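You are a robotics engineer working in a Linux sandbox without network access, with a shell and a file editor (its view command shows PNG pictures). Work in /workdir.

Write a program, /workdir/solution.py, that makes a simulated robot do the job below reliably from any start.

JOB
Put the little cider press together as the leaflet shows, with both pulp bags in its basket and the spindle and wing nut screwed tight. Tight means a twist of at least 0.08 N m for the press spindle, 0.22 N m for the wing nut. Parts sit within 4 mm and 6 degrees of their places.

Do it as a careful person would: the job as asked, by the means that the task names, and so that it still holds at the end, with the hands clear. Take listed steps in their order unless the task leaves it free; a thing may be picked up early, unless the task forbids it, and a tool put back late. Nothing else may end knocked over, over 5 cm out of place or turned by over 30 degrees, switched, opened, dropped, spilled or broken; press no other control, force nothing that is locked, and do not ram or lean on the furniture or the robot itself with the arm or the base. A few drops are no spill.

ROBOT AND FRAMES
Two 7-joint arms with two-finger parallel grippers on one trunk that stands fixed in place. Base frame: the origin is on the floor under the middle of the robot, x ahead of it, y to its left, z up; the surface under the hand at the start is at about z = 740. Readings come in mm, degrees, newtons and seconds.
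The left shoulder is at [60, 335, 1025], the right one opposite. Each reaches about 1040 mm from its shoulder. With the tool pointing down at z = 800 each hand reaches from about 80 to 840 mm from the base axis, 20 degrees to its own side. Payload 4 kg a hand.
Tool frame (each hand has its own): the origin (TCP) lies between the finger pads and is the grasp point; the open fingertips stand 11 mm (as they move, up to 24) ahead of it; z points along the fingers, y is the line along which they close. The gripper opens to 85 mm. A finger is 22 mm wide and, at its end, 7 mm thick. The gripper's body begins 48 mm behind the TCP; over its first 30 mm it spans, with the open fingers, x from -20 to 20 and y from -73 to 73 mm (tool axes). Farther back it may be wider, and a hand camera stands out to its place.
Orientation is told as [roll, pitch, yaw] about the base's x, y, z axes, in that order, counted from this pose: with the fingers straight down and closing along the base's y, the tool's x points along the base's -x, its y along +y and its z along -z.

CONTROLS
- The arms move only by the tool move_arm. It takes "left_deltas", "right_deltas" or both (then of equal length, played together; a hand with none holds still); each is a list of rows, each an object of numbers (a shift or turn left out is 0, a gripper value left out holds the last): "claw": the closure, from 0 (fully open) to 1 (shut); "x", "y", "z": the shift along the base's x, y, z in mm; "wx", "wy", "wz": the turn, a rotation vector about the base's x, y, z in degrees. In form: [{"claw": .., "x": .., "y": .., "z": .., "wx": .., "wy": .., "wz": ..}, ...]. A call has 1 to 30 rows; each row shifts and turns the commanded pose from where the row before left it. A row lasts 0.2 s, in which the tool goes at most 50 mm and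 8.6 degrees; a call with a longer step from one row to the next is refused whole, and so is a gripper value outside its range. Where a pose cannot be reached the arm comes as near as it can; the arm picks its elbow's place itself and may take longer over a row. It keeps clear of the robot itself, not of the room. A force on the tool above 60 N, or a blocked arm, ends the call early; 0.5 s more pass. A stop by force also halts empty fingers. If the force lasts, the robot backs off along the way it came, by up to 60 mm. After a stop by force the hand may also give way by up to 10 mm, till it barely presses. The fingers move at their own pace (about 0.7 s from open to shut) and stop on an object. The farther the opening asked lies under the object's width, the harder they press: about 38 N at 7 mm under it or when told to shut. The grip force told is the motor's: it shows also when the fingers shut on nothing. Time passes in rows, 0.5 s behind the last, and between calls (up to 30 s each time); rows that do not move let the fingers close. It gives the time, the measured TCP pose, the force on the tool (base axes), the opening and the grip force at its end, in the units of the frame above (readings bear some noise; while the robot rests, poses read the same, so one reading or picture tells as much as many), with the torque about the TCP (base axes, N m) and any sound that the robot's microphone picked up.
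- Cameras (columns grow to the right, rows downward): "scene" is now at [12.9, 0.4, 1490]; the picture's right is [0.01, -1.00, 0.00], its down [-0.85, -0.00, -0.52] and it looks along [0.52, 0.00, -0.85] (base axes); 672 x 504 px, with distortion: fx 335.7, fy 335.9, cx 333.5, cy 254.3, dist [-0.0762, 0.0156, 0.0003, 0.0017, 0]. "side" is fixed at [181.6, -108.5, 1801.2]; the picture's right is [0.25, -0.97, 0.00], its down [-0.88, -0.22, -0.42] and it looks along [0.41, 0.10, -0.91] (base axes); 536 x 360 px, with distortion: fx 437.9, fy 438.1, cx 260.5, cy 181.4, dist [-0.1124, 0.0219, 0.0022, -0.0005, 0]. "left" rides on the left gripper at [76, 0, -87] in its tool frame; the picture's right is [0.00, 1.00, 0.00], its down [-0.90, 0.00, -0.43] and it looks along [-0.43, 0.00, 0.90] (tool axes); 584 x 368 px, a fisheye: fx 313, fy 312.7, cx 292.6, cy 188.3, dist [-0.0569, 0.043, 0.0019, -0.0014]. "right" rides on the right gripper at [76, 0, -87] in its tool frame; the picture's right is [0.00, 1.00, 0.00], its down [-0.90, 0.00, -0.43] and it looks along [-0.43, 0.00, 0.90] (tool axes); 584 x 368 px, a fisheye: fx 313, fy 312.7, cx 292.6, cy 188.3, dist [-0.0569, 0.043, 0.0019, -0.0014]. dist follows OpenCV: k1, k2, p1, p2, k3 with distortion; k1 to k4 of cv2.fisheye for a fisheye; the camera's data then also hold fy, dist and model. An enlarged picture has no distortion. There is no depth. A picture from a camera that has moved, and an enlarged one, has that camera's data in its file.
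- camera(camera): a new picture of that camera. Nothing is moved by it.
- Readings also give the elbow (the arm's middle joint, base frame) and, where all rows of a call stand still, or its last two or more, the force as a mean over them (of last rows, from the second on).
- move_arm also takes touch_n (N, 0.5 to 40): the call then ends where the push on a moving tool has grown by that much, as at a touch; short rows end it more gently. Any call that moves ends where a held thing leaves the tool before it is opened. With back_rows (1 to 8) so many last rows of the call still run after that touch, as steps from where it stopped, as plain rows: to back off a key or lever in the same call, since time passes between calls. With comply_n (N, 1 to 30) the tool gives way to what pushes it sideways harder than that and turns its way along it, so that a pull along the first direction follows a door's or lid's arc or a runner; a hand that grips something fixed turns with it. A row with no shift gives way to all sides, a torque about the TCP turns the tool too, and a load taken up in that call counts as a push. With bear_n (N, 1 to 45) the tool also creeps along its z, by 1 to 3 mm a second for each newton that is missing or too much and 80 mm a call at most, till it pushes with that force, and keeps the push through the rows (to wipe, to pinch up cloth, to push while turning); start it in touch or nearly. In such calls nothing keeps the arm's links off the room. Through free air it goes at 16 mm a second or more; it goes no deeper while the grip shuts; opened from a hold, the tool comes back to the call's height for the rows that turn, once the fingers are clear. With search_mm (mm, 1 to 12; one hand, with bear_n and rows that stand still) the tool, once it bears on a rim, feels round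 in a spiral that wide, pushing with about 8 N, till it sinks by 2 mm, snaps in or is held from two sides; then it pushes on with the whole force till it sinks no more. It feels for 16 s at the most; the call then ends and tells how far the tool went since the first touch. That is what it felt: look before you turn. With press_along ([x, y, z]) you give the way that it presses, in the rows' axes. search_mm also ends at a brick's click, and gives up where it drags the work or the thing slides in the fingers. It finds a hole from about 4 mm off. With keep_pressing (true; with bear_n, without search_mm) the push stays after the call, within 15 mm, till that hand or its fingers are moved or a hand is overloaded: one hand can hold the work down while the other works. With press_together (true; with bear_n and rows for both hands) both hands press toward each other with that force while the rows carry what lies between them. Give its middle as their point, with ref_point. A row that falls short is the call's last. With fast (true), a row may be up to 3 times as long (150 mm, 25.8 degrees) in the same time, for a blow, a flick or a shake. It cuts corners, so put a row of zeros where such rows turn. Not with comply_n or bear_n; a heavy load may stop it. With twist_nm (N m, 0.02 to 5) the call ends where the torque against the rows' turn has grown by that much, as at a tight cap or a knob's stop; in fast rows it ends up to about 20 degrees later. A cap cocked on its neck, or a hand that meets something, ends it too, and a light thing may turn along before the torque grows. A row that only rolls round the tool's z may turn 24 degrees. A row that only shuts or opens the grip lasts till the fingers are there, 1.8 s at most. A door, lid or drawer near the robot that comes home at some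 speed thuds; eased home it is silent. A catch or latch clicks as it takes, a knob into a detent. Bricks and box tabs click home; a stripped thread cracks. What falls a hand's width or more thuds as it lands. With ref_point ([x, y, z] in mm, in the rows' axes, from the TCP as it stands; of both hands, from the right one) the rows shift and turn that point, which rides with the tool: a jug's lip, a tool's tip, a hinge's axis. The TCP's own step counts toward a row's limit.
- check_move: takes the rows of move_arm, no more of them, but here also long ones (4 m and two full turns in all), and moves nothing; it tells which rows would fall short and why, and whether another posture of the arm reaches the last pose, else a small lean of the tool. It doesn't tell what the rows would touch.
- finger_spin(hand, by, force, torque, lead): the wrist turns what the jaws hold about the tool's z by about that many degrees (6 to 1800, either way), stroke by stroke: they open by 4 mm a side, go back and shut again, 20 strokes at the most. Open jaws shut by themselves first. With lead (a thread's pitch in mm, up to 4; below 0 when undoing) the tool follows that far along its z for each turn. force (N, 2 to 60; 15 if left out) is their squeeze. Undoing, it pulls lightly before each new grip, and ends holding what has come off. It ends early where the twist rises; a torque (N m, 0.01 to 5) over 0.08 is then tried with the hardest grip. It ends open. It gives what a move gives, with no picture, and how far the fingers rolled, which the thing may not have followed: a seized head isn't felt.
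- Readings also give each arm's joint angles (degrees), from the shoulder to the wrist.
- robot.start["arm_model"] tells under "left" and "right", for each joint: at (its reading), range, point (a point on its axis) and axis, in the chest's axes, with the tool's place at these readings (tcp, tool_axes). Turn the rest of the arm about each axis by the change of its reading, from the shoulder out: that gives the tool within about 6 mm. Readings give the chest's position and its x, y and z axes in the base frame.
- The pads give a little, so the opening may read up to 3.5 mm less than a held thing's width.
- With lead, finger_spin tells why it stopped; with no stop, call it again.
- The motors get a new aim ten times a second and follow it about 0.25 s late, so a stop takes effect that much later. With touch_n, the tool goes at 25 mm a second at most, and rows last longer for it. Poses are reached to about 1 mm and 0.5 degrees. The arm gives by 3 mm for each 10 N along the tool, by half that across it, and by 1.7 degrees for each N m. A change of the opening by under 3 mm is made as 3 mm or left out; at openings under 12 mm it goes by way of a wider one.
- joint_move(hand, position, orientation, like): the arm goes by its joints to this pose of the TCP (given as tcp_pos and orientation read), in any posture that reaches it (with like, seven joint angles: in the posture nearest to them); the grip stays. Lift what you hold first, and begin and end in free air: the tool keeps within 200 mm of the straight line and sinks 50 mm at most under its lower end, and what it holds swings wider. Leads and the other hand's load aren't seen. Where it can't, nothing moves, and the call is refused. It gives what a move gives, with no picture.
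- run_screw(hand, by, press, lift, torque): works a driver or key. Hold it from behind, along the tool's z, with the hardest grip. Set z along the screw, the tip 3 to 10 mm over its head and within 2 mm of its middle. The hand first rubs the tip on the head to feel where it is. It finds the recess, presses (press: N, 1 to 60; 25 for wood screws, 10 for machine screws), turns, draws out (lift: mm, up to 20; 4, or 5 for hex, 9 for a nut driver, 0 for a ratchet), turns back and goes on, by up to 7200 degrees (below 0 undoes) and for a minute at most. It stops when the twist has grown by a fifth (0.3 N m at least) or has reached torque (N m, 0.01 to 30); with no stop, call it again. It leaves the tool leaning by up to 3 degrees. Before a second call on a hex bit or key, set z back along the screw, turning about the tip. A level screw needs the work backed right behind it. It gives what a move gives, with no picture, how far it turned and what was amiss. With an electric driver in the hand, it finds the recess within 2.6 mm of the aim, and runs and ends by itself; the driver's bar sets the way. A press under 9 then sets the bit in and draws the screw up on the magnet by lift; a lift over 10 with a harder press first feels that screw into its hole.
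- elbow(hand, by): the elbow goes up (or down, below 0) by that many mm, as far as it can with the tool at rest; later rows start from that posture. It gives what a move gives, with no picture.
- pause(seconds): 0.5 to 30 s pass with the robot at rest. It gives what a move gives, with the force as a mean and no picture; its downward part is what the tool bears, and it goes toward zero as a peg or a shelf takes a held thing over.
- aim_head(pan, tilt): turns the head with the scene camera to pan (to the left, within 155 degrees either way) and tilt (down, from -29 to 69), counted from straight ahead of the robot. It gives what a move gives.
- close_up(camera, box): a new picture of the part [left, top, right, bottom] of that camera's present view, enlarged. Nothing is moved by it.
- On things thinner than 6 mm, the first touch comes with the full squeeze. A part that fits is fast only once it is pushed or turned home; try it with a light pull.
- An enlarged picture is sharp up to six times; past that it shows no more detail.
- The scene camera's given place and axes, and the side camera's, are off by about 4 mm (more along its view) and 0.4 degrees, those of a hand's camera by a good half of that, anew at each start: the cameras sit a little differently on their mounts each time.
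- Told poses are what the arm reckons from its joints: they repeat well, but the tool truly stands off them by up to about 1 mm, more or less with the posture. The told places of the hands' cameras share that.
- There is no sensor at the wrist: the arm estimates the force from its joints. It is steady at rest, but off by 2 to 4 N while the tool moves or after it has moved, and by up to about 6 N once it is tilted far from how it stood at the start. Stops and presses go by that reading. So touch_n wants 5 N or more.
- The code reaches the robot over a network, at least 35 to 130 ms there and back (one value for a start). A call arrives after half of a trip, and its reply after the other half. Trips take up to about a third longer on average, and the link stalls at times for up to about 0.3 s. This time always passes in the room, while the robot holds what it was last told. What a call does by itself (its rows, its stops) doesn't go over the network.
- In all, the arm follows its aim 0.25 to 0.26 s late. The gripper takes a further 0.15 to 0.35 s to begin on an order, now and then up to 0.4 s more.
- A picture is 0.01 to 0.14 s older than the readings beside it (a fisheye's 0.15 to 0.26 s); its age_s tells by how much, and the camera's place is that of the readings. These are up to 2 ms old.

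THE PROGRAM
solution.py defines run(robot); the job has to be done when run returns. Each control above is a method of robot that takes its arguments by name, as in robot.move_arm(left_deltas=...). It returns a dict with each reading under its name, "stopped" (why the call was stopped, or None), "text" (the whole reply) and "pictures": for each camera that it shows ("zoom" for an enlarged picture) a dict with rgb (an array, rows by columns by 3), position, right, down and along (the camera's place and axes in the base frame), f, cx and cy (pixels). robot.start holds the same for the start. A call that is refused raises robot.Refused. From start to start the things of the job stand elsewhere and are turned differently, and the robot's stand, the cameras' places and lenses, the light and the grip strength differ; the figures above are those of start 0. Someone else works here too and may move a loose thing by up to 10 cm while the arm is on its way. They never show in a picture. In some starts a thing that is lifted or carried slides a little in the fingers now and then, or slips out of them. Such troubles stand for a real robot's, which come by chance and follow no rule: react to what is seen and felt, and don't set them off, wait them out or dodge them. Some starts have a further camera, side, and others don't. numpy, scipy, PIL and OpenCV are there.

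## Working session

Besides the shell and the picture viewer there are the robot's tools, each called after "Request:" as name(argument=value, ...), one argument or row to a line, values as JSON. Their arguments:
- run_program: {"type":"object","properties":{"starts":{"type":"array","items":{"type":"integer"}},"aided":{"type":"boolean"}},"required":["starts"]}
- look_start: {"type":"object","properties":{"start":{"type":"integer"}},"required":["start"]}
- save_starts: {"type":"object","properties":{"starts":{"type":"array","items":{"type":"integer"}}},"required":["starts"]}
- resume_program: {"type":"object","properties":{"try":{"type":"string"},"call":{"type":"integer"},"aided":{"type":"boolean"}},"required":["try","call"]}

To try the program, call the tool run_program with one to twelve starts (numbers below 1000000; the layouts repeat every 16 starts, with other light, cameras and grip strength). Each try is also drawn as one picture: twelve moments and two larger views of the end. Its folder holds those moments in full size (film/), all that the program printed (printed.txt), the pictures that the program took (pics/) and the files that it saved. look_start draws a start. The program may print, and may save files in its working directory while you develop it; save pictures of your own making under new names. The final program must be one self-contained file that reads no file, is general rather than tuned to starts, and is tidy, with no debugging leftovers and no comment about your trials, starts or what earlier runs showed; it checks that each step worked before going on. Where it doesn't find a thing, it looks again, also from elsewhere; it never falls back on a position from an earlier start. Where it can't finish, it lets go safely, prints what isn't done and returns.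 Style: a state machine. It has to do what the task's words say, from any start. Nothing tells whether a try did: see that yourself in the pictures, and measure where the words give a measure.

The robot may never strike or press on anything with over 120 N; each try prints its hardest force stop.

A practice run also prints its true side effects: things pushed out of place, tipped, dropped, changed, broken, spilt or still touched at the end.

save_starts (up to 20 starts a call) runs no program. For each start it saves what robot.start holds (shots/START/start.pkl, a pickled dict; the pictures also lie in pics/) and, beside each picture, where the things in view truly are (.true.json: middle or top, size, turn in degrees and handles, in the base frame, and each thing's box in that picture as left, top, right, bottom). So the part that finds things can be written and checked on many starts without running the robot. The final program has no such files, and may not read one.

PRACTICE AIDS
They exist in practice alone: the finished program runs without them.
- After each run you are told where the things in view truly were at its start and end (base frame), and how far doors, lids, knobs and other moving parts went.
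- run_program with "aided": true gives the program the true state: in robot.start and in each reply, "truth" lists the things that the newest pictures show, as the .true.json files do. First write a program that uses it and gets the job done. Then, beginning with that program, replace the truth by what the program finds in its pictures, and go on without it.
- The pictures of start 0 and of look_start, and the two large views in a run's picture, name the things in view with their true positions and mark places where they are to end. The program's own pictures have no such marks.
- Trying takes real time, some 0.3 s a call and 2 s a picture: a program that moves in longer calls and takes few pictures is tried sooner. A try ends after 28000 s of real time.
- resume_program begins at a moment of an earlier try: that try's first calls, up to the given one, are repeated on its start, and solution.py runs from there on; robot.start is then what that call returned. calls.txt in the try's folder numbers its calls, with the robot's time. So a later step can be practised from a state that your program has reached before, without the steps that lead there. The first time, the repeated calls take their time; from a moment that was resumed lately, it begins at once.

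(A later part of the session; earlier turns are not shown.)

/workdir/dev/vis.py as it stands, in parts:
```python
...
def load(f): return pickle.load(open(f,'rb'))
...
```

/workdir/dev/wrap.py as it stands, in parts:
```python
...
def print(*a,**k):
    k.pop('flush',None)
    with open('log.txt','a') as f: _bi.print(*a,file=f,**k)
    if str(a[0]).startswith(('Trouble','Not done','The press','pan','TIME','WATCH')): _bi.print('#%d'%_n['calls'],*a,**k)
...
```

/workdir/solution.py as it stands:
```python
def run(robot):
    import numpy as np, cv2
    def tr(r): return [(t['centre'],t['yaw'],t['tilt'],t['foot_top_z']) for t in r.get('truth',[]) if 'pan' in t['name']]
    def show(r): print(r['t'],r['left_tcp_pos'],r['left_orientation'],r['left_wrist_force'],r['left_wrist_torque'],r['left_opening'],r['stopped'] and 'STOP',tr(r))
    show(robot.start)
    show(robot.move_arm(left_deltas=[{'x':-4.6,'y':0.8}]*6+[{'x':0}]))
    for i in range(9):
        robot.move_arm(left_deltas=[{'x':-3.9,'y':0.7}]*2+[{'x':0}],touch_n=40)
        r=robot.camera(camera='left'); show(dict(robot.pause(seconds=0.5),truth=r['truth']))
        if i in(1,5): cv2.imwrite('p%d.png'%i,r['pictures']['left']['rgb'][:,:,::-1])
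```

```bash
cd /workdir; cat dev/mk.sh dev/dbg.py dev/wrap.py; ls runs | tail -20; ls runs/026_start8 | head -50; nproc
```

```text
#!/bin/bash
# usage: mk.sh [statefile] [extra python line]
cd /workdir; cat src/[a-z]_*.py dev/dbg.py dev/wrap.py > solution.py
if [ -n "$1" ]; then n=$(basename $1 | cut -c3-6 | sed 's/^0*//'); echo "RESUME=($n,'$(base64 -w0 $1)')" >> solution.py; echo "resume at call $n"; fi
[ -n "$2" ] && echo "$2" >> solution.py
python3 -m pyflakes solution.py 2>/dev/null | head; python3 -c "import solution"

import pickle as _pk
def ps(p): return '(%.1f %.1f %.1f yaw %.1f tilt %.1f)'%(*p.p,p.yaw,p.tilt)
def rnd(x,n=1): return np.round(np.array(x,float),n).tolist()
def draw(view,prisms,pose,im=None,col=(0,255,0)):
    if im is None: im=view.rgb[:,:,::-1].copy()
    P,_,_,_=contour(prisms,pose,view.eye); P=pose(P); P=P[view.shows(P)]
    for u in view.project(P): cv2.circle(im,tuple(np.round(u*16).astype(int)),12,col,-1,cv2.LINE_AA,4)
    return im
def keep(name,view,*bodies):
    im=view.rgb[:,:,::-1].copy()
    for (pr,po),c in zip(bodies,[(0,255,0),(255,255,0),(255,0,255),(0,255,255)]*9): draw(view,pr,po,im,c)
    cv2.imwrite(name+'.png',im)
    d=dict(view.__dict__); d['cache']={}
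    def enc(x):
        if isinstance(x,Pose): return ('P',x.p,x.R)
        if isinstance(x,Prism): return ('Q',x.__dict__)
        if isinstance(x,View): return ('V',{k:enc(v) for k,v in dict(x.__dict__,cache={}).items()})
        if isinstance(x,(list,tuple)): return [enc(y) for y in x]
        return x
    _pk.dump(({k:enc(v) for k,v in d.items()},enc(bodies)),open(name+'.vw','wb'))
def tr(link,name,near):
    t=[t for t in link.readings.get('truth',[]) if name in t['name']]
    if not t: return None
    t=min(t,key=lambda t:np.linalg.norm(np.array(t['centre'])-near)); return t['centre'],t['yaw'],t['tilt']
def extra(link): return [l for l in link.readings['text'].split('\n') if not l.startswith(('left_','right_','chest','head','t:','left joints','right joints'))]
def watchdog(cpu_seconds=60):
    """Ends a practice run whose program computes that long without calling the robot."""
    import threading,time,os,sys,traceback
    main=threading.get_ident(); state={'t':time.process_time()}
    def loop():
        while True:
            time.sleep(5)
            if time.process_time()-state['t']>cpu_seconds:
                print('WATCHDOG',''.join(traceback.format_stack(sys._current_frames()[main])),flush=True)
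                import ctypes; ctypes.pythonapi.PyThreadState_SetAsyncExc(ctypes.c_ulong(main),ctypes.py_object(SystemExit)); time.sleep(10); os._exit(3)
    threading.Thread(target=loop,daemon=True).start()
    inner=Link.call
    def call(self,name,**a):
        state['t']=time.process_time()
        return inner(self,name,**a)
    Link.call=call

# ======== dev wrapper
import time as _time, io as _io, base64 as _b64, sys as _sys
KINDS={k.name:k for k in (PAN,LEAFLET,RACK,HOLDER,STAVE,HOOP,SPINDLE,BAG,BOARD,BLOCK,WASHER,NUT)}
_n={'calls':0,'pic':0,'t0':_time.time()}
import builtins as _bi
def print(*a,**k):
    k.pop('flush',None)
    with open('log.txt','a') as f: _bi.print(*a,file=f,**k)
    if str(a[0]).startswith(('Trouble','Not done','The press','pan','TIME','WATCH')): _bi.print('#%d'%_n['calls'],*a,**k)
def _dump(job,state):
    class P(_pk.Pickler):
        def persistent_id(s,o):
            if isinstance(o,Kind): return ('K',o.name)
            if isinstance(o,Link): return ('L',)
            if isinstance(o,View): return ('V',)
            if isinstance(o,type) and o.__name__ in globals() and o.__module__==Pose.__module__: return ('C',o.__name__)
    def enc(o,memo):
        if id(o) in memo: return ('ref',memo[id(o)])
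        if isinstance(o,Kind): return ('K',o.name)
        if isinstance(o,Link): return ('L',)
        if isinstance(o,(View,Exception)): return None
        if isinstance(o,list): return ('list',[enc(x,memo) for x in o])
        if isinstance(o,tuple): return ('tuple',[enc(x,memo) for x in o])
        if isinstance(o,(Job,Bench,Arm,Thing,Pose,Stance,Plan,Seat,Grip)):
            memo[id(o)]=n=len(memo); return ('obj',n,type(o).__name__,{k:enc(v,memo) for k,v in o.__dict__.items() if k!='lens'})
        return ('raw',o)
    _pk.dump((state.name,enc(job,{})),open('st%04d_%s.pk'%(_n['calls'],state.name),'wb'))
def _load(data,link):
    name,tree=_pk.loads(data); memo={}
    def dec(t):
        if t is None: return None
        k=t[0]
        if k=='ref': return memo[t[1]]
        if k=='K': return KINDS[t[1]]
        if k=='L': return link
        if k=='list': return [dec(x) for x in t[1]]
        if k=='tuple': return tuple(dec(x) for x in t[1])
        if k=='raw': return t[1]
        c=globals()[t[2]]; o=memo[t[1]]=c.__new__(c)
        for a,v in t[3].items(): o.__dict__[a]=dec(v)
        return o
    return State[name],dec(tree)
def _rel(a,b):
    e=a.inverse()*b; return '%s %s'%(rnd(e.p),rnd(turn_vector(e.R)))
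def cmp(link,th):
    t=tr(link,th.kind.name.split()[-1],th.middle) if th.kind in (STAVE,HOOP,BAG,BOARD,BLOCK) else None
    if not t: return ''
    return 'TRUE-est %s yaw %.0f tilt %.0f/%.1f'%(rnd(np.array(t[0])-th.middle,0),wrap(t[1]+90*(th.kind is STAVE)-th.pose.yaw,th.kind.period or 1),t[2],th.pose.tilt)
def instrument():
    watchdog(90)
    inner=Link.call
    def call(self,name,**a):
        if _time.time()-_n['t0']>LIMIT_S: print('TIME LIMIT'); raise SystemExit
        _n['calls']+=1; r=inner(self,name,**a)
        ex=[e for e in extra(self) if e and ('sound' in e.lower() or 'rolled' in e or 'felt' in e or 'since' in e or 'left the' in e)]
        if r.get('stopped') or ex:
            h='left' if 'left_deltas' in a or a.get('hand')=='left' else 'right'
            print('      #%d stop[%s] %s F%s T%s z%.1f %s'%(_n['calls'],h[0],str(r.get('stopped'))[:50],r.get(h+'_wrist_force'),r.get(h+'_wrist_torque'),r[h+'_tcp_pos'][2],str(ex)[:200] if ex else ''))
        return r
    Link.call=call
    g=globals(); fit0=fit; last={}
    def fit_(view,prisms,pose,*a,**k):
        r=fit0(view,prisms,pose,*a,**k); fn=_sys._getframe(1).f_code.co_name
        if fn in('sight','look_at_pan','check','screw_nut') or fn.startswith(('judge','look_at_seated')):
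            print('      #%d %s %s q%.2f'%(_n['calls'],fn,_rel(pose,r[0]),r[1])); keep('v%04d_%s'%(_n['calls'],fn),view,(prisms,r[0]))
        if fn=='attempt': last['v']=view; last.setdefault('q',[]).append(round(r[1],2))
        return r
    g['fit']=fit_
    lal=Job.look_at_load
    def look_at_load(self,arm,*a):
        b=arm.hold; last.clear(); lal(self,arm,*a); v=last['v']; L=arm.load; piv=Pose.at(z=10)
        e=piv.inverse()*L.local*b.inverse()*piv
        print('      #%d load %s %s q%s %s'%(_n['calls'],rnd(e.p),rnd(turn_vector(e.R)),(last['q'][0],max(last['q']),len(last['q'])),cmp(self.link,L))); keep('v%04d_load'%_n['calls'],v,(L.kind.shape,v.tool*L.local),(L.kind.shape,v.tool*b))
    Job.look_at_load=look_at_load
    ck=Job.check
    def check(self):
        r=ck(self); print('      seated',cmp(self.link,self.plan.part)); return r
    Job.check=check
    find0=Search.find
    def find(self,kind,**k):
        t,s=find0(self,kind,**k)
        if hasattr(self.view,'tool'):
            print('      #%d find %s %.2f %s'%(_n['calls'],kind.name,s,t and ps(t.pose))); keep('v%04d_find'%_n['calls'],self.view,*([(kind.shape,t.pose)] if t else []))
        else: last.setdefault('sv',[]).append('%s %.2f'%(kind.name[-6:],s))
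        return t,s
    Search.find=find
    sv=Bench.survey
    def survey(self,view):
        last['sv']=[]; sv(self,view); print('      survey',', '.join(last['sv'])); keep('v%04d_survey'%_n['calls'],view,*[(t.kind.shape,t.pose) for t in self.things])
    Bench.survey=survey
    mp=match_pan
    def match_pan_(view,shape,pose,*a):
        p,q=mp(view,shape,pose,*a); print('      #%d pan %s q%.2f'%(_n['calls'],ps(p),q)); keep('v%04d_pan'%_n['calls'],view,(shape,p)); return p,q
    g['match_pan']=match_pan_
    for st in State:
        if st is State.END: continue
        def make(st,f):
            def w(self):
                _dump(self,st); P=self.plan
                if st is not State.CHOOSE: print('#%d t%.0f r%.0f %s %s'%(_n['calls'],self.link.readings['t'],_time.time()-_n['t0'],st.name,'%s %s %s'%(P.part.kind.name,P.arm.name,ps(P.part.pose)) if P and st is State.PICK else ''),flush=True)
                _n['tr']=_n.get('tr',0)+(st is State.RECOVER)
                if _n['tr']>MAXTR: return State.END
                if st.name==STOP_AT[0] and STOP_AT[1](self): return State.END
                r=f(self)
                if st is State.CALIBRATE: print('      level %.1f pan %s shift %s mounts %s'%(self.bench.level,ps(self.bench.pan.pose),rnd(self.scene_shift),[rnd(a.mount,2) for a in self.arms]))
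                return r
            return w
        setattr(Job,st.name.lower(),make(st,getattr(Job,st.name.lower())))
    lo=Job.lower
    def lower(self,force):
        r=lo(self,force); print('      lower',r,rnd(self.offset())); return r
    Job.lower=lower
MAXTR=99; LIMIT_S=5400; STOP_AT=(None,None); RESUME=None
def run(robot):
    instrument()
    if RESUME:
        st=dict(robot.start); st.update(robot.pause(seconds=0.5)); pics={}
        for c in ('left','right'): pics.update(robot.camera(camera=c)['pictures'])
        st['pictures']=pics; _n['calls']=RESUME[0]+3
        class RB:
            start=st; Refused=robot.Refused
            def __getattr__(s,n): return getattr(robot,n)
        fresh=Job(RB()); state,job=_load(_b64.b64decode(RESUME[1]),fresh.link)
        for o,f in [(job,fresh),(job.bench,fresh.bench)]+list(zip(job.arms,fresh.arms)):
            for k,v in f.__dict__.items(): o.__dict__.setdefault(k,v)
        if state is not State.SURVEY: job.bench.overview=job.overview()
        job.run(state)
    else: job=Job(robot); job.run()
    print('pan',job.bench.pan and ps(job.bench.pan.pose),'calls',_n['calls'],'t',job.link.readings['t'],'real %.0f'%(_time.time()-_n['t0']))
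022_start19
022_start21
022_start22
022_start23
022_start25
022_start26
022_start27
022_start30
022_start31
023_start2
023_start8
024_start2
025_start2
026_start2
026_start33
026_start36
026_start39
026_start45
026_start8
027_start2
calls.txt
film
film.png
log.txt
pics
printed.txt
solution.py
st0000_SURVEY.pk
st0010_CALIBRATE.pk
st0039_CHOOSE.pk
st0039_PICK.pk
st0039_PULL_PAN.pk
st0050_SEAT.pk
st0068_CHECK.pk
st0070_CHOOSE.pk
st0070_PICK.pk
st0077_SEAT.pk
st0095_CHECK.pk
st0097_CHOOSE.pk
st0097_PICK.pk
st0103_SEAT.pk
st0120_CHECK.pk
st0122_CHOOSE.pk
st0122_PICK.pk
st0129_SEAT.pk
st0147_CHECK.pk
st0149_CHOOSE.pk
st0149_PICK.pk
st0156_SEAT.pk
st0171_CHECK.pk
st0173_CHOOSE.pk
st0173_PICK.pk
st0179_SEAT.pk
st0197_CHECK.pk
st0199_CHOOSE.pk
st0199_PICK.pk
st0206_SEAT.pk
st0224_CHECK.pk
st0226_CHOOSE.pk
st0226_PICK.pk
st0232_SEAT.pk
st0250_CHECK.pk
st0252_SURVEY.pk
st0261_CHOOSE.pk
st0261_PICK.pk
st0265_RECOVER.pk
st0266_SURVEY.pk
st0276_FIND_PAN.pk
st0280_RECOVER.pk
st0281_SURVEY.pk
2
```

```bash
cd /workdir; sed -n 250,256p runs/026_start8/calls.txt | cut -c1-200; dev/mk.sh runs/026_start8/st0252_SURVEY.pk "LIMIT_S=2400; MAXTR=3"
```

```text
250 413.1 s move_arm
251 414.1 s move_arm
252 414.2 s close_up
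253 419.7 s move_arm
254 420.8 s aim_head
255 420.8 s camera
256 420.9 s close_up
resume at call 252
```

Request:
resume_program(
  try="026_start8",
  call=252,
  aided=true,
)

```text
start 8: the program ran to its end; ended at 1456 s after 545 calls; force stops 0; side effects: cp nut is still touched; picture: runs/028_start8/film.png
truly, at the start (base frame, mm): cider press pan middle [585.0, 92.0, 767.0], turned -16.0 degrees; oak stave middle [465.0, 435.0, 805.0], turned -90.0 degrees; oak stave middle [465.0, 385.0, 805.0], turned -90.0 degrees; oak stave middle [465.0, 335.0, 805.0], turned -90.0 degrees; oak stave middle [465.0, 285.0, 805.0], turned -90.0 degrees; oak stave middle [520.0, 435.0, 805.0], turned -90.0 degrees; oak stave middle [520.0, 385.0, 805.0], turned -90.0 degrees; oak stave middle [520.0, 335.0, 805.0], turned -90.0 degrees; oak stave middle [520.0, 285.0, 805.0], turned -90.0 degrees; basket hoop middle [712.0, 432.0, 749.0], turned -67.0 degrees; pulp bag middle [547.0, -92.0, 792.0], turned 107.0 degrees; half round board middle [609.0, -274.0, 753.0], turned -80.0 degrees; pressing block middle [564.0, -185.0, 752.0], turned -55.0 degrees; pulp bag middle [463.0, -268.0, 792.0], turned -55.0 degrees; half round board middle [471.0, -170.0, 753.0], turned -90.0 degrees; pressing block middle [450.0, -392.0, 752.0], turned -169.0 degrees
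truly, at the end (base frame, mm): cider press pan middle [585.0, 92.0, 767.0], turned -16.0 degrees; oak stave middle [632.0, 70.0, 835.0], turned -128.0 degrees; oak stave middle [534.0, 97.0, 835.0], turned -83.0 degrees; oak stave middle [582.0, 158.0, 835.0], turned -172.0 degrees; oak stave middle [595.0, 49.0, 835.0], turned -173.0 degrees; oak stave middle [643.0, 111.0, 835.0], turned -83.0 degrees; oak stave middle [545.0, 138.0, 835.0], turned -128.0 degrees; oak stave middle [554.0, 60.0, 835.0], turned -38.0 degrees; oak stave middle [622.0, 147.0, 835.0], turned -38.0 degrees; basket hoop middle [588.0, 104.0, 887.0], turned -83.0 degrees; pulp bag middle [613.0, 92.0, 828.0], turned -26.0 degrees; half round board middle [563.0, 110.0, 894.0], turned 165.0 degrees; pressing block middle [595.0, 122.0, 904.0], turned -15.0 degrees; pulp bag middle [562.0, 111.0, 828.0], turned 162.0 degrees; half round board middle [613.0, 97.0, 893.0], turned -16.0 degrees; pressing block middle [582.0, 80.0, 904.0], turned 164.0 degrees
#797 TIME LIMIT
```

```bash
cd /workdir; cat runs/028_start8/log.txt | cut -c1-220 | head -230
```

```text
#255 t415 r535 SURVEY 
      survey pan 1.56, lp bag 1.83, lp bag 1.82, holder 1.63, hoop 1.73, board 1.80, board 1.79, block 1.69, block 1.63, ng nut 1.54, washer 1.36
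#264 t422 r554 PICK hoop left (717.3 436.5 739.1 yaw 0.0 tilt 0.0)
      #268 find hoop 1.44 (712.9 432.3 739.1 yaw 0.0 tilt 0.0)
#273 t442 r577 SEAT 
      #279 load [-0.1, -0.0, -0.2] [-0.3, -0.2, 0.2] q(0.88, 0.88, 14) TRUE-est [-2.0, -0.0, 1.0] yaw -0 tilt 0/0.2
      #280 look_at_pan [0.4, 0.0, 0.0] [0.0, 0.0, 0.1] q0.65
      #287 stop[l] stopped in row 6 (left hand): the force on the too F[1.5, 0.1, -1.6] T[0.14, 0.32, 0.02] z917.9 
      lower True [0.1, -0.5, 8.5]
#289 t462 r620 CHECK 
      #291 check [-0.4, 1.1, -0.3] [-0.3, 0.1, 0.0] q0.97
      seated TRUE-est [-1.0, 1.0, 1.0] yaw -0 tilt 0/0.0
#291 t463 r622 SURVEY 
      survey pan 1.54, lp bag 1.84, lp bag 1.82, holder 1.62, board 1.81, board 1.81, block 1.69, block 1.63, ng nut 1.51, washer 1.36
#300 t468 r638 PICK spindle left (671.7 267.3 743.1 yaw -0.8 tilt 0.0)
      #303 find spindle holder 1.60 (669.5 265.2 739.1 yaw 0.1 tilt 0.0)
      #304 sight [-0.5, 0.3, 0.0] [0.0, 0.4, -0.0] q0.92
#308 t488 r662 SEAT 
      #315 load [1.8, 0.0, -1.2] [-0.1, -0.2, 0.1] q(0.9, 0.91, 14) 
      #316 look_at_pan [-0.2, 1.1, 0.0] [0.0, 0.0, 1.3] q0.67
      #320 stop[l] stopped in row 6 (left hand): the force on the too F[2.3, 0.7, 0.5] T[-0.06, 0.33, 0.13] z949.1 
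      #327 stop[l] stopped in row 3 (left hand): the force on the too F[4.8, -1.5, -2.1] T[-0.1, 0.0, 0.25] z945.8 
      lower True [2.6, -1.9, 11.9]
#327 t510 r704 SCREW_SPINDLE 
      #328 stop[l] None F[1.0, -0.4, 1.3] T[0.16, 0.09, 0.19] z942.5 ['fingers rolled: 720.0']
      #329 stop[l] None F[2.0, -0.1, 1.1] T[0.18, 0.29, 0.03] z939.6 ['fingers rolled: 720.0']
      #330 stop[l] the twist at the wrist rose to the torque asked fo F[0.1, -0.7, 0.3] T[0.14, -0.04, 0.11] z936.3 ['fingers rolled: 684.0']
#331 t684 r1047 CHECK 
      #333 check [-0.6, -1.7, 1.3] [0.4, -0.0, 0.0] q0.97
      seated 
#333 t685 r1049 SURVEY 
      survey pan 1.57, lp bag 1.83, lp bag 1.82, board 1.80, board 1.79, block 1.69, block 1.63, ng nut 1.52, washer 1.36
#342 t690 r1065 PICK pulp bag left (547.4 -93.8 739.1 yaw 108.2 tilt 0.0)
      #345 find pulp bag 1.77 (549.5 -91.7 739.1 yaw 105.7 tilt 0.0)
#351 t711 r1089 SEAT 
      #357 load [0.8, 0.1, 0.4] [-0.2, -0.7, 0.9] q(0.88, 0.9, 14) TRUE-est [-1.0, 1.0, 2.0] yaw 2 tilt 1/0.6
      #358 look_at_pan [-0.5, -0.5, 0.0] [0.0, 0.0, -1.0] q0.73
      lower True [-0.0, -1.4, 31.6]
#367 t736 r1134 CHECK 
      #369 check [-1.0, -0.2, 0.4] [0.1, 0.9, -0.3] q0.65
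      seated TRUE-est [-2.0, -6.0, 1.0] yaw -11 tilt 0/0.0
#369 t737 r1136 PICK pulp bag right (461.9 -269.4 739.1 yaw -51.9 tilt 0.0)
      #373 find pulp bag 1.74 (465.4 -266.7 739.1 yaw -54.7 tilt 0.0)
#377 t753 r1158 SET_DOWN 
      #383 load [-0.7, 1.1, 2.3] [0.2, 0.4, 0.2] q(0.74, 0.81, 14) TRUE-est [-2.0, 1.0, 3.0] yaw -0 tilt 0/0.5
#387 t768 r1184 PICK pulp bag left (440.0 -60.0 739.1 yaw -120.0 tilt 0.0)
      #391 find pulp bag 1.75 (442.0 -60.9 739.1 yaw -118.9 tilt 0.0)
#395 t785 r1206 SEAT 
      #401 load [-0.8, 0.2, 1.0] [0.1, 0.5, 0.5] q(0.91, 0.91, 14) TRUE-est [-1.0, 2.0, 2.0] yaw -0 tilt 0/0.6
      #402 look_at_pan [0.2, -1.5, 0.0] [0.0, 0.0, -0.5] q0.84
      lower True [-0.3, 0.2, 32.3]
#411 t808 r1244 CHECK 
      #413 check [-0.3, 0.5, -0.7] [0.3, 0.4, -2.4] q0.93
      seated TRUE-est [-1.0, 0.0, 1.0] yaw -2 tilt 0/0.0
#413 t809 r1246 SURVEY 
      survey pan 1.50, board 1.83, board 1.80, block 1.69, block 1.64, ng nut 1.54, washer 1.39
#422 t815 r1258 PICK board left (470.5 -146.8 739.1 yaw -89.7 tilt 0.0)
      #426 find board 1.83 (472.5 -145.6 739.1 yaw -89.9 tilt 0.0)
#430 t833 r1276 SEAT 
      #436 load [0.9, 0.0, -1.2] [0.1, 0.3, 0.3] q(0.81, 0.83, 14) TRUE-est [-2.0, -0.0, -1.0] yaw -0 tilt 0/0.3
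      #437 look_at_pan [0.4, 0.8, 0.0] [0.0, 0.0, 0.5] q0.68
      #444 stop[l] stopped in row 6 (left hand): the force on the too F[0.0, 0.1, 0.0] T[-0.16, 0.09, 0.04] z916.7 
      lower True [0.6, -0.2, 1.6]
#446 t856 r1317 CHECK 
      #448 check [0.9, -0.3, 1.3] [-0.1, 0.7, 0.3] q0.91
      seated TRUE-est [-1.0, -1.0, 0.0] yaw 0 tilt 0/0.0
#448 t857 r1319 PICK board right (605.6 -251.5 739.1 yaw -80.1 tilt 0.0)
      #454 find board 1.86 (606.4 -247.6 739.1 yaw -80.4 tilt 0.0)
#460 t878 r1343 SET_DOWN 
      #466 load [-0.7, 1.0, -0.7] [-0.1, 0.3, 0.3] q(0.82, 0.82, 14) TRUE-est [-1.0, -1.0, 1.0] yaw 0 tilt 0/0.4
      #468 stop[r] stopped in row 4 (right hand): the force on the to F[-0.9, 2.1, 1.8] T[-0.34, -0.21, -0.09] z777.1 
#470 t892 r1366 PICK board left (481.0 -27.9 739.1 yaw -150.0 tilt 0.0)
      #476 find board 1.84 (481.2 -27.1 739.1 yaw -149.8 tilt 0.0)
#483 t916 r1391 SEAT 
      #489 load [0.3, -0.0, -0.3] [0.0, 0.1, 0.2] q(0.84, 0.85, 14) TRUE-est [-1.0, -1.0, 1.0] yaw 1 tilt 0/0.3
      #490 look_at_pan [0.1, -0.3, 0.0] [0.0, 0.0, -0.2] q0.85
      #497 stop[l] stopped in row 6 (left hand): the force on the too F[0.3, -0.1, 2.2] T[0.01, -0.04, 0.12] z917.2 
      lower True [-0.3, -0.3, 0.5]
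#499 t938 r1426 CHECK 
      #501 check [0.3, 0.3, 1.3] [0.1, 0.0, 0.0] q1.00
      seated TRUE-est [-2.0, -1.0, 0.0] yaw 0 tilt 0/0.0
#501 t939 r1428 SURVEY 
      survey pan 1.54, block 1.71, block 1.64, ng nut 1.53, washer 1.39
#510 t944 r1439 PICK block right (449.5 -393.5 739.1 yaw 7.6 tilt 0.0)
      #514 find block 1.79 (451.3 -392.0 739.1 yaw 10.8 tilt 0.0)
#520 t962 r1459 SET_DOWN 
      #526 load [-1.4, 0.8, 2.2] [0.2, 0.0, 0.9] q(0.86, 0.89, 14) TRUE-est [0.0, 0.0, 3.0] yaw 1 tilt 1/0.3
      #528 stop[r] stopped in row 4 (right hand): the force on the to F[-0.4, -0.9, 1.2] T[0.03, -0.13, -0.09] z768.7 
#530 t976 r1481 PICK block left (440.0 -220.0 739.1 yaw 30.0 tilt 0.0)
      #537 find block 1.40 (440.7 -219.5 739.1 yaw 30.8 tilt 0.0)
#541 t998 r1506 SEAT 
      #546 load [-2.6, 0.0, 4.4] [-0.0, -0.5, 0.0] q(0.88, 0.88, 14) TRUE-est [-2.0, -2.0, 5.0] yaw 0 tilt 0/0.3
      #547 look_at_pan [-0.4, -0.4, 0.0] [0.0, 0.0, -0.2] q0.71
      lower True [-0.2, 0.1, -4.0]
#556 t1018 r1539 CHECK 
      #558 check [0.1, -1.1, -0.8] [0.1, 0.1, 0.3] q0.91
      seated TRUE-est [-1.0, -3.0, 1.0] yaw 1 tilt 0/0.0
#558 t1019 r1541 PICK block right (564.7 -186.1 739.1 yaw 127.5 tilt 0.0)
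      #563 find block 1.63 (564.8 -184.0 739.1 yaw 124.4 tilt 0.0)
#568 t1038 r1562 SET_DOWN 
      #574 load [-2.8, 0.2, 3.5] [-0.1, -0.2, 0.2] q(0.87, 0.87, 14) TRUE-est [1.0, 1.0, 5.0] yaw 0 tilt 0/0.4
#578 t1051 r1583 PICK block left (520.0 -100.0 739.1 yaw 150.0 tilt 0.0)
      #583 find block 1.43 (522.3 -98.4 739.1 yaw 149.8 tilt 0.0)
#587 t1070 r1605 SEAT 
      #593 load [-1.8, -0.0, 3.4] [0.0, -0.4, 0.0] q(0.87, 0.87, 14) TRUE-est [-1.0, -2.0, 4.0] yaw -0 tilt 0/0.2
      #594 look_at_pan [-0.1, -0.2, 0.0] [0.0, 0.0, -0.1] q0.77
      lower True [0.1, -0.6, -4.0]
#603 t1091 r1640 CHECK 
      #605 check [-0.4, 0.3, -0.4] [-0.1, -0.3, -1.0] q0.85
      seated TRUE-est [-1.0, -2.0, 1.0] yaw 1 tilt 0/0.0
#605 t1092 r1642 SURVEY 
      survey pan 1.53, ng nut 1.53, washer 1.38
#614 t1098 r1654 PICK washer right (682.0 -113.4 739.1 yaw 0.0 tilt 0.0)
      #618 find washer 1.18 (677.9 -112.2 739.1 yaw 0.0 tilt 0.0)
#625 t1117 r1676 SET_DOWN 
      #631 load [1.2, 0.7, -2.3] [-0.2, -0.5, 0.1] q(0.76, 0.76, 14) 
      #633 stop[r] stopped in row 4 (right hand): the force on the to F[1.6, 1.6, -0.5] T[-0.16, 0.17, -0.15] z760.8 
#635 t1130 r1702 PICK washer left (580.0 -100.0 739.1 yaw 0.0 tilt 0.0)
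      #641 find washer 1.19 (579.3 -100.0 739.1 yaw 0.0 tilt 0.0)
#645 t1152 r1728 SEAT 
      #651 load [2.8, 0.0, -2.4] [0.1, -0.8, 0.1] q(0.89, 0.89, 14) 
      #652 look_at_pan [0.5, 0.9, 0.0] [0.0, 0.0, 0.2] q0.84
      #658 stop[l] stopped in row 8 (left hand): the force on the too F[1.4, -1.1, -3.0] T[0.09, 0.16, -0.04] z946.7 
      #659 stop[l] None F[4.2, -3.2, 4.3] T[-0.04, 0.17, -0.03] z936.2 ['the left tool went since the first touch: [-0.2, 0.3, -0.3]']
      lower True [0.5, 0.0, 2.5]
#661 t1189 r1874 CHECK 
      #663 check [0.2, 0.1, 2.8] [0.5, 0.7, -0.0] q0.96
      seated 
#663 t1190 r1876 SURVEY 
      survey pan 1.58, ng nut 1.54
#672 t1195 r1888 PICK wing nut right (645.3 -386.1 739.1 yaw -1.1 tilt 0.0)
      #676 find wing nut 1.30 (644.7 -383.4 739.1 yaw -0.9 tilt 0.0)
#680 t1211 r1905 SET_DOWN 
      #686 load [-0.9, 1.0, 0.5] [-0.0, 0.1, -0.1] q(0.87, 0.87, 14) 
      #688 stop[r] stopped in row 4 (right hand): the force on the to F[0.2, 1.9, 0.6] T[-0.13, -0.02, -0.15] z768.8 
#690 t1225 r1928 PICK wing nut left (500.0 -180.0 739.1 yaw 0.0 tilt 0.0)
      #696 find wing nut 1.76 (501.7 -180.2 739.1 yaw -0.1 tilt 0.0)
#700 t1247 r1953 SEAT 
      #705 load [-0.4, -0.0, 1.2] [-0.0, -0.2, -0.2] q(0.86, 0.87, 14) 
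      #706 look_at_pan [-0.0, -0.1, 0.0] [0.0, 0.0, -0.3] q0.85
      #711 stop[l] stopped in row 6 (left hand): the force on the too F[0.9, -0.3, -1.7] T[0.14, 0.04, 0.07] z969.6 
      lower True [0.6, -0.1, 15.7]
#711 t1261 r1981 SCREW_NUT 
      #716 screw_nut [0.6, 0.0, 0.5] [-0.0, -0.0, -0.0] q0.94
      #724 screw_nut [0.1, -0.4, 0.2] [0.0, 0.0, 0.1] q0.93
      #735 screw_nut [0.1, -0.7, 0.4] [0.0, -0.0, 0.0] q0.94
      #743 screw_nut [0.0, -0.4, 0.2] [0.0, -0.0, -0.1] q0.93
      #754 screw_nut [0.2, -0.0, -0.4] [-0.0, 0.0, -0.1] q0.94
      #765 screw_nut [0.6, -0.1, -0.1] [0.0, -0.0, -0.0] q0.93
      #773 screw_nut [-0.2, 0.3, 0.3] [0.0, 0.0, -0.0] q0.93
      #781 screw_nut [0.3, 0.2, 0.2] [-0.0, -0.0, -0.0] q0.93
      #792 screw_nut [-0.2, 0.2, -0.2] [0.0, -0.0, 0.1] q0.92
TIME LIMIT
```

View /workdir/runs/028_start8/film.png

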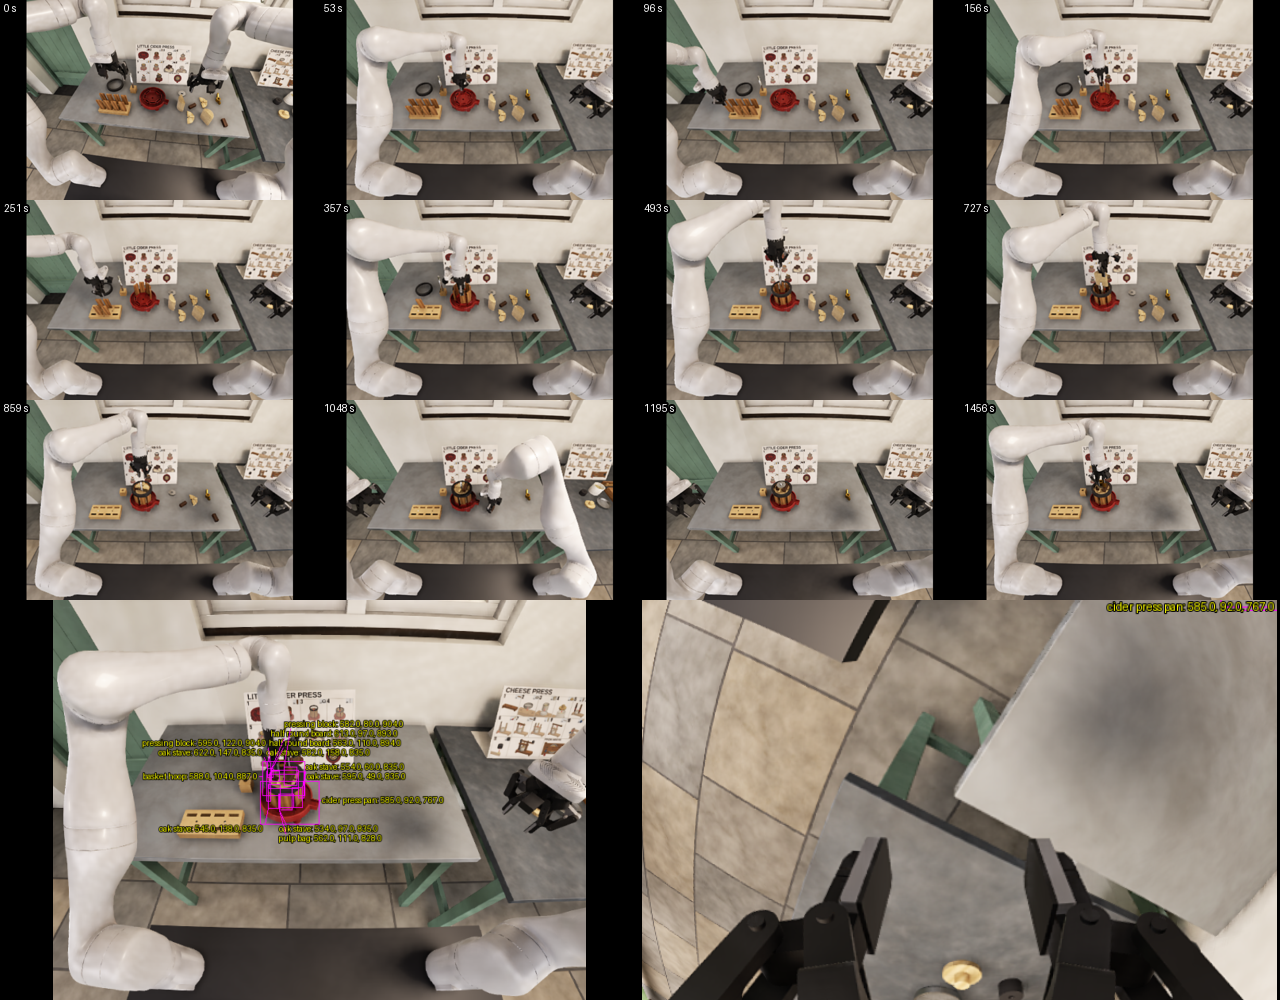

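```bash
cd /workdir/runs/028_start8; python3 ../../dev/m.py /tmp/m.png 3 520 v0357_load.png v0369_check.png v0413_check.png v0546_load.png v0663_check.png v0792_screw_nut.png; cat ../../dev/m.py; ls pics | wc -l; ls film; tail -5 calls.txt
```

```text
import sys,cv2,numpy as np
"""m.py out cols size files..."""
out,cols,size=sys.argv[1],int(sys.argv[2]),int(sys.argv[3]); ims=[]
for f in sys.argv[4:]:
    im=cv2.imread(f); k=size/max(im.shape[:2]); im=cv2.resize(im,None,fx=k,fy=k,interpolation=cv2.INTER_AREA); c=np.zeros((size,size,3),np.uint8); c[:im.shape[0],:im.shape[1]]=im[:size,:size]
    cv2.putText(c,'/'.join(f.split('/')[-2:]).replace('start','s')[4:-4],(3,14),0,.5,(0,255,255),1); ims.append(c)
ims+=[np.zeros_like(ims[0])]*(-len(ims)%cols)
cv2.imwrite(out,np.vstack([np.hstack(ims[i:i+cols]) for i in range(0,len(ims),cols)]))
258
00_0s.png
01_53s.png
02_96s.png
03_156s.png
04_251s.png
05_357s.png
06_493s.png
07_727s.png
08_859s.png
09_1048s.png
10_1195s.png
11_1456s.png
793 1445.7 s move_arm
794 1446.7 s move_arm
795 1448.8 s move_arm
796 1450.0 s move_arm
797 1455.6 s move_arm
```

View /tmp/m.png

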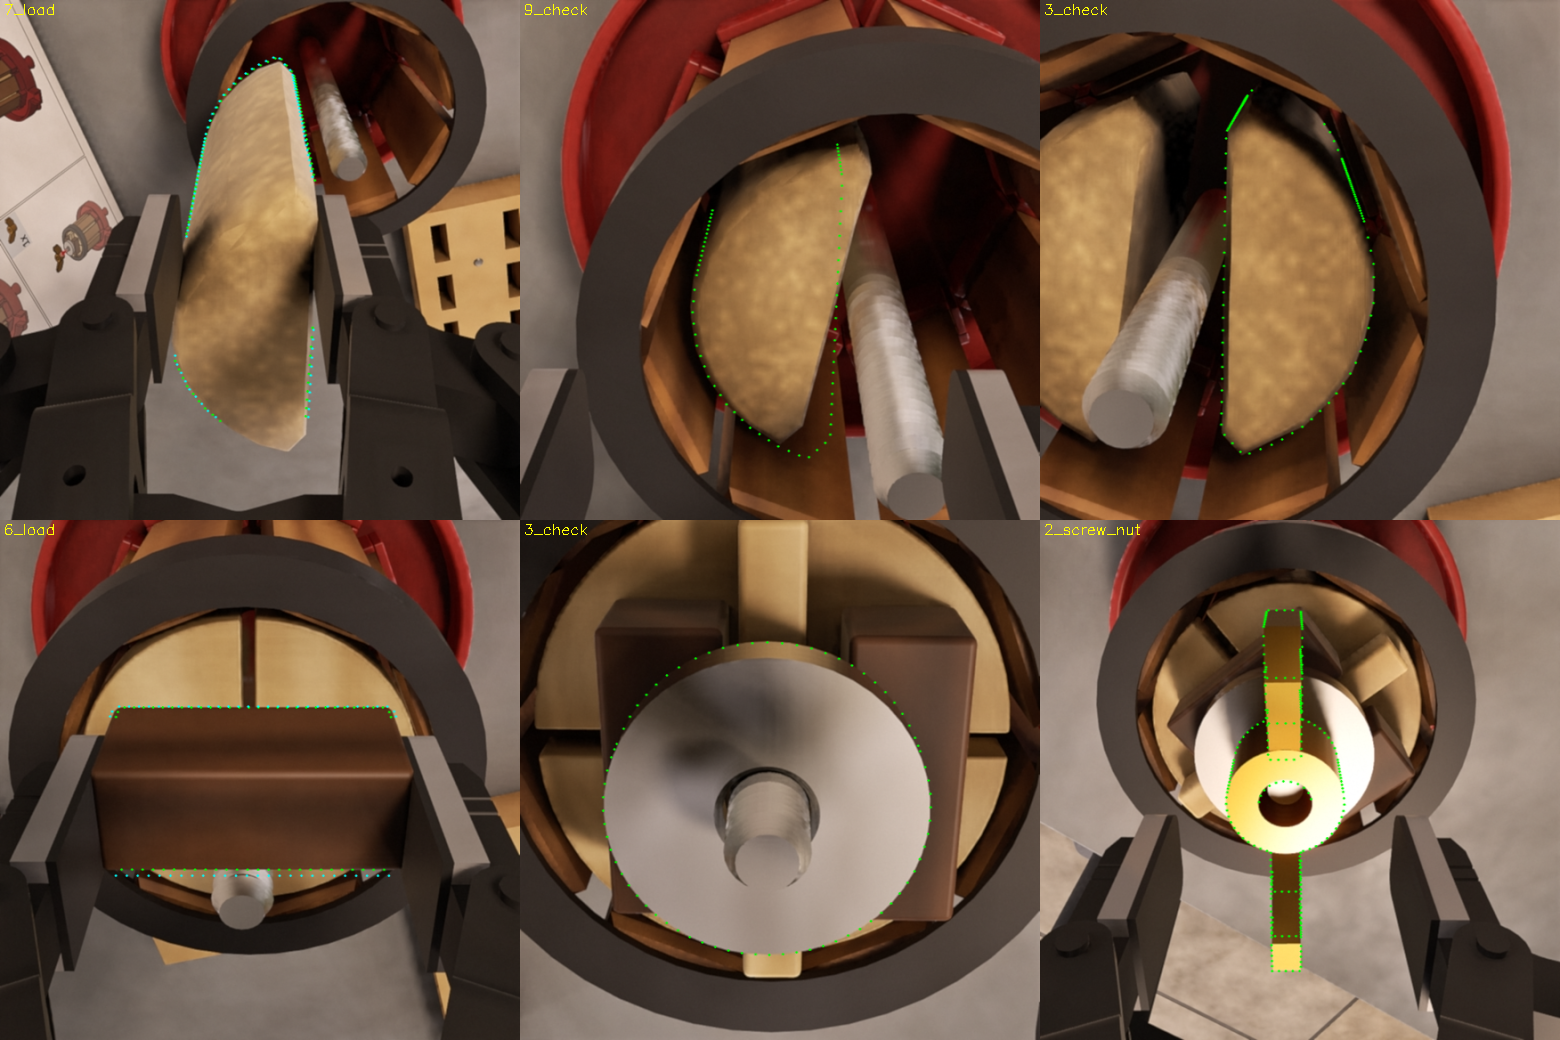

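```bash
cd /workdir; cat dev/vis.py /tmp/q3.py /tmp/ed.py; python3 - <<'E'
import json,glob
t=json.load(open(sorted(glob.glob('shots/8/pics/*scene.true.json'))[0]))
t=t if isinstance(t,list) else t.get('things',t)
seen=set()
for x in t:
    if x['name'] not in seen: seen.add(x['name']); print({k:v for k,v in x.items() if k!='box'})
E
```

```text
import sys,pickle,glob
for f in sorted(glob.glob('/workdir/src/[a-z]_*.py')): exec(compile(open(f).read(),f,'exec'))
def load(f): return pickle.load(open(f,'rb'))
def draw(view,prisms,pose,im=None,col=(0,255,0),sc=1):
    if im is None: im=cv2.resize(view.rgb[:,:,::-1],None,fx=sc,fy=sc,interpolation=cv2.INTER_CUBIC).copy()
    P,_,_,_=contour(prisms,pose,view.eye); P=pose(P); P=P[view.shows(P)]
    for u in view.project(P): cv2.circle(im,tuple(np.round(((u+.5)*sc-.5)*16).astype(int)),14,col,-1,cv2.LINE_AA,4)
    return im
def ps(p): return '(%.1f %.1f %.1f yaw %.1f tilt %.1f)'%(*p.p,p.yaw,p.tilt)
def ortho(v,pose,z,half,sc,gain=1.,grid=10):
    n=int(2*half*sc); g=(np.arange(n)+.5)/sc-half; u,w=np.meshgrid(g,-g)
    im=sample(v.rgb,v.project(pose(np.dstack([u,w,np.full_like(u,z)]))))[:,:,::-1]
    im=np.clip(im*float(gain),0,255).astype(np.uint8).copy()
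    if grid:
        for x in np.arange(-int(half//grid)*grid,half,grid):
            for y in np.arange(-int(half//grid)*grid,half,grid): cv2.circle(im,(int((x+half)*sc),int((half-y)*sc)),1 if (x and y) else 2,(0,255,0),-1)
    return im
def tri(obs):
    A=np.zeros((3,3));b=np.zeros(3)
    for v,uv in obs:
        d=unit(v.on_level(uv,v.eye[2]-100)-v.eye); M=np.eye(3)-np.outer(d,d); A+=M;b+=M@v.eye
    return np.round(np.linalg.solve(A,b),1)
def loadvw(f):
    d,bodies=pickle.load(open(f,'rb'))
    def dec(x):
        if isinstance(x,tuple) and len(x)==3 and isinstance(x[0],str) and x[0]=='P': return Pose(x[1],x[2])
        if isinstance(x,tuple) and len(x)==2 and isinstance(x[0],str) and x[0]=='Q':
            q=Prism.__new__(Prism); q.levels=[]; q.__dict__.update(x[1]); return q
        if isinstance(x,tuple) and len(x)==2 and isinstance(x[0],str) and x[0]=='V':
            w=View.__new__(View); w.__dict__.update({k:dec(y) for k,y in x[1].items()}); return w
        if isinstance(x,list): return [dec(y) for y in x]
        return x
    v=View.__new__(View); v.twins=[]; v.__dict__.update({k:dec(x) for k,x in d.items()})
    return v,dec(bodies)
def rnd(x,n=1): return np.round(np.array(x,float),n).tolist()
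import json
def truth(s):
    out=[]
    for t in json.load(open(f'/workdir/shots/{s%16}/pics/000_scene.true.json'))['things']:
        n=[k for k in ('pan','stave','hoop','bag','board','block') if k in t['name']][0]
        p=Pose.at(t['centre'][0],t['centre'][1],t['foot_top_z'][0],t['yaw']+(90 if n=='stave' else 0))
        if n=='pan': p=p*Pose.at(0,12)
        if n=='board': p=p*Pose.at(-24)
        out.append((n,p))
    return out
exec(open('/workdir/dev/vis.py').read())
import re,time
for s in (8,36,45,33,39):
    L=open(f'/workdir/runs/026_start{s}/log.txt').read(); prev=None; out=[]
    for m in re.finditer(r'#(\d+) load .*TRUE-est \[(.*?)\] yaw \S+ tilt (\d+)|(PICK)',L):
        if m[4]: prev=None; continue
        v,b=loadvw(f'/workdir/runs/026_start{s}/v%04d_load.vw'%int(m[1])); est,base=b[0][1],b[1][1]
        true=est(STAVE.middle)+np.array(eval(m[2]))
        if prev is not None: base=v.tool*prev
        t0=time.time(); h=match_load(v,STAVE,v.tool.inverse()*base,prev is not None); p=v.tool*h; prev=h
        out.append('%s slide %.0f err %s tilt %.0f/%s'%(m[1],(base.p-p.p)[2],rnd(true-p(STAVE.middle),0),p.tilt,m[3]))
    print(s,'%.1fs'%(time.time()-t0),' | '.join(out).replace('.0',''))
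import os; os.chdir('/workdir')
def sub(f,a,b,n=1):
    s=open(f).read(); assert s.count(a)>=1,(f,a); open(f,'w').write(s.replace(a,b) if n==0 else s.replace(a,b,n))
def between(f,a,b,new):
    s=open(f).read(); i=s.index(a); j=s.index(b,i) if b else len(s); open(f,'w').write(s[:i]+new+s[j:])
A,B,C,D,E,F,G=['src/'+n+'.py' for n in ('a_geom','b_vision','c_parts','d_arm','e_search','f_bench','g_job')]; W='dev/wrap.py'
{'name': 'cider press pan', 'centre': [585.0, 92.0, 767.0], 'size': [188.0, 212.0, 54.0], 'yaw': -16.0, 'tilt': 0, 'foot_top_z': [740.0, 794.0]}
{'name': 'oak stave', 'centre': [465.0, 435.0, 805.0], 'size': [34.0, 10.0, 118.0], 'yaw': -90.0, 'tilt': 0, 'foot_top_z': [746.0, 864.0]}
{'name': 'basket hoop', 'centre': [712.0, 432.0, 749.0], 'size': [135.0, 135.0, 19.0], 'yaw': -67.0, 'tilt': 0, 'foot_top_z': [740.0, 759.0]}
{'name': 'pulp bag', 'centre': [547.0, -92.0, 792.0], 'size': [36.0, 84.0, 104.0], 'yaw': 107.0, 'tilt': 0, 'foot_top_z': [740.0, 844.0]}
{'name': 'half round board', 'centre': [609.0, -274.0, 753.0], 'size': [47.0, 94.0, 27.0], 'yaw': -80.0, 'tilt': 0, 'foot_top_z': [740.0, 767.0]}
{'name': 'pressing block', 'centre': [564.0, -185.0, 752.0], 'size': [56.0, 22.0, 24.0], 'yaw': -55.0, 'tilt': 0, 'foot_top_z': [740.0, 764.0]}
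```

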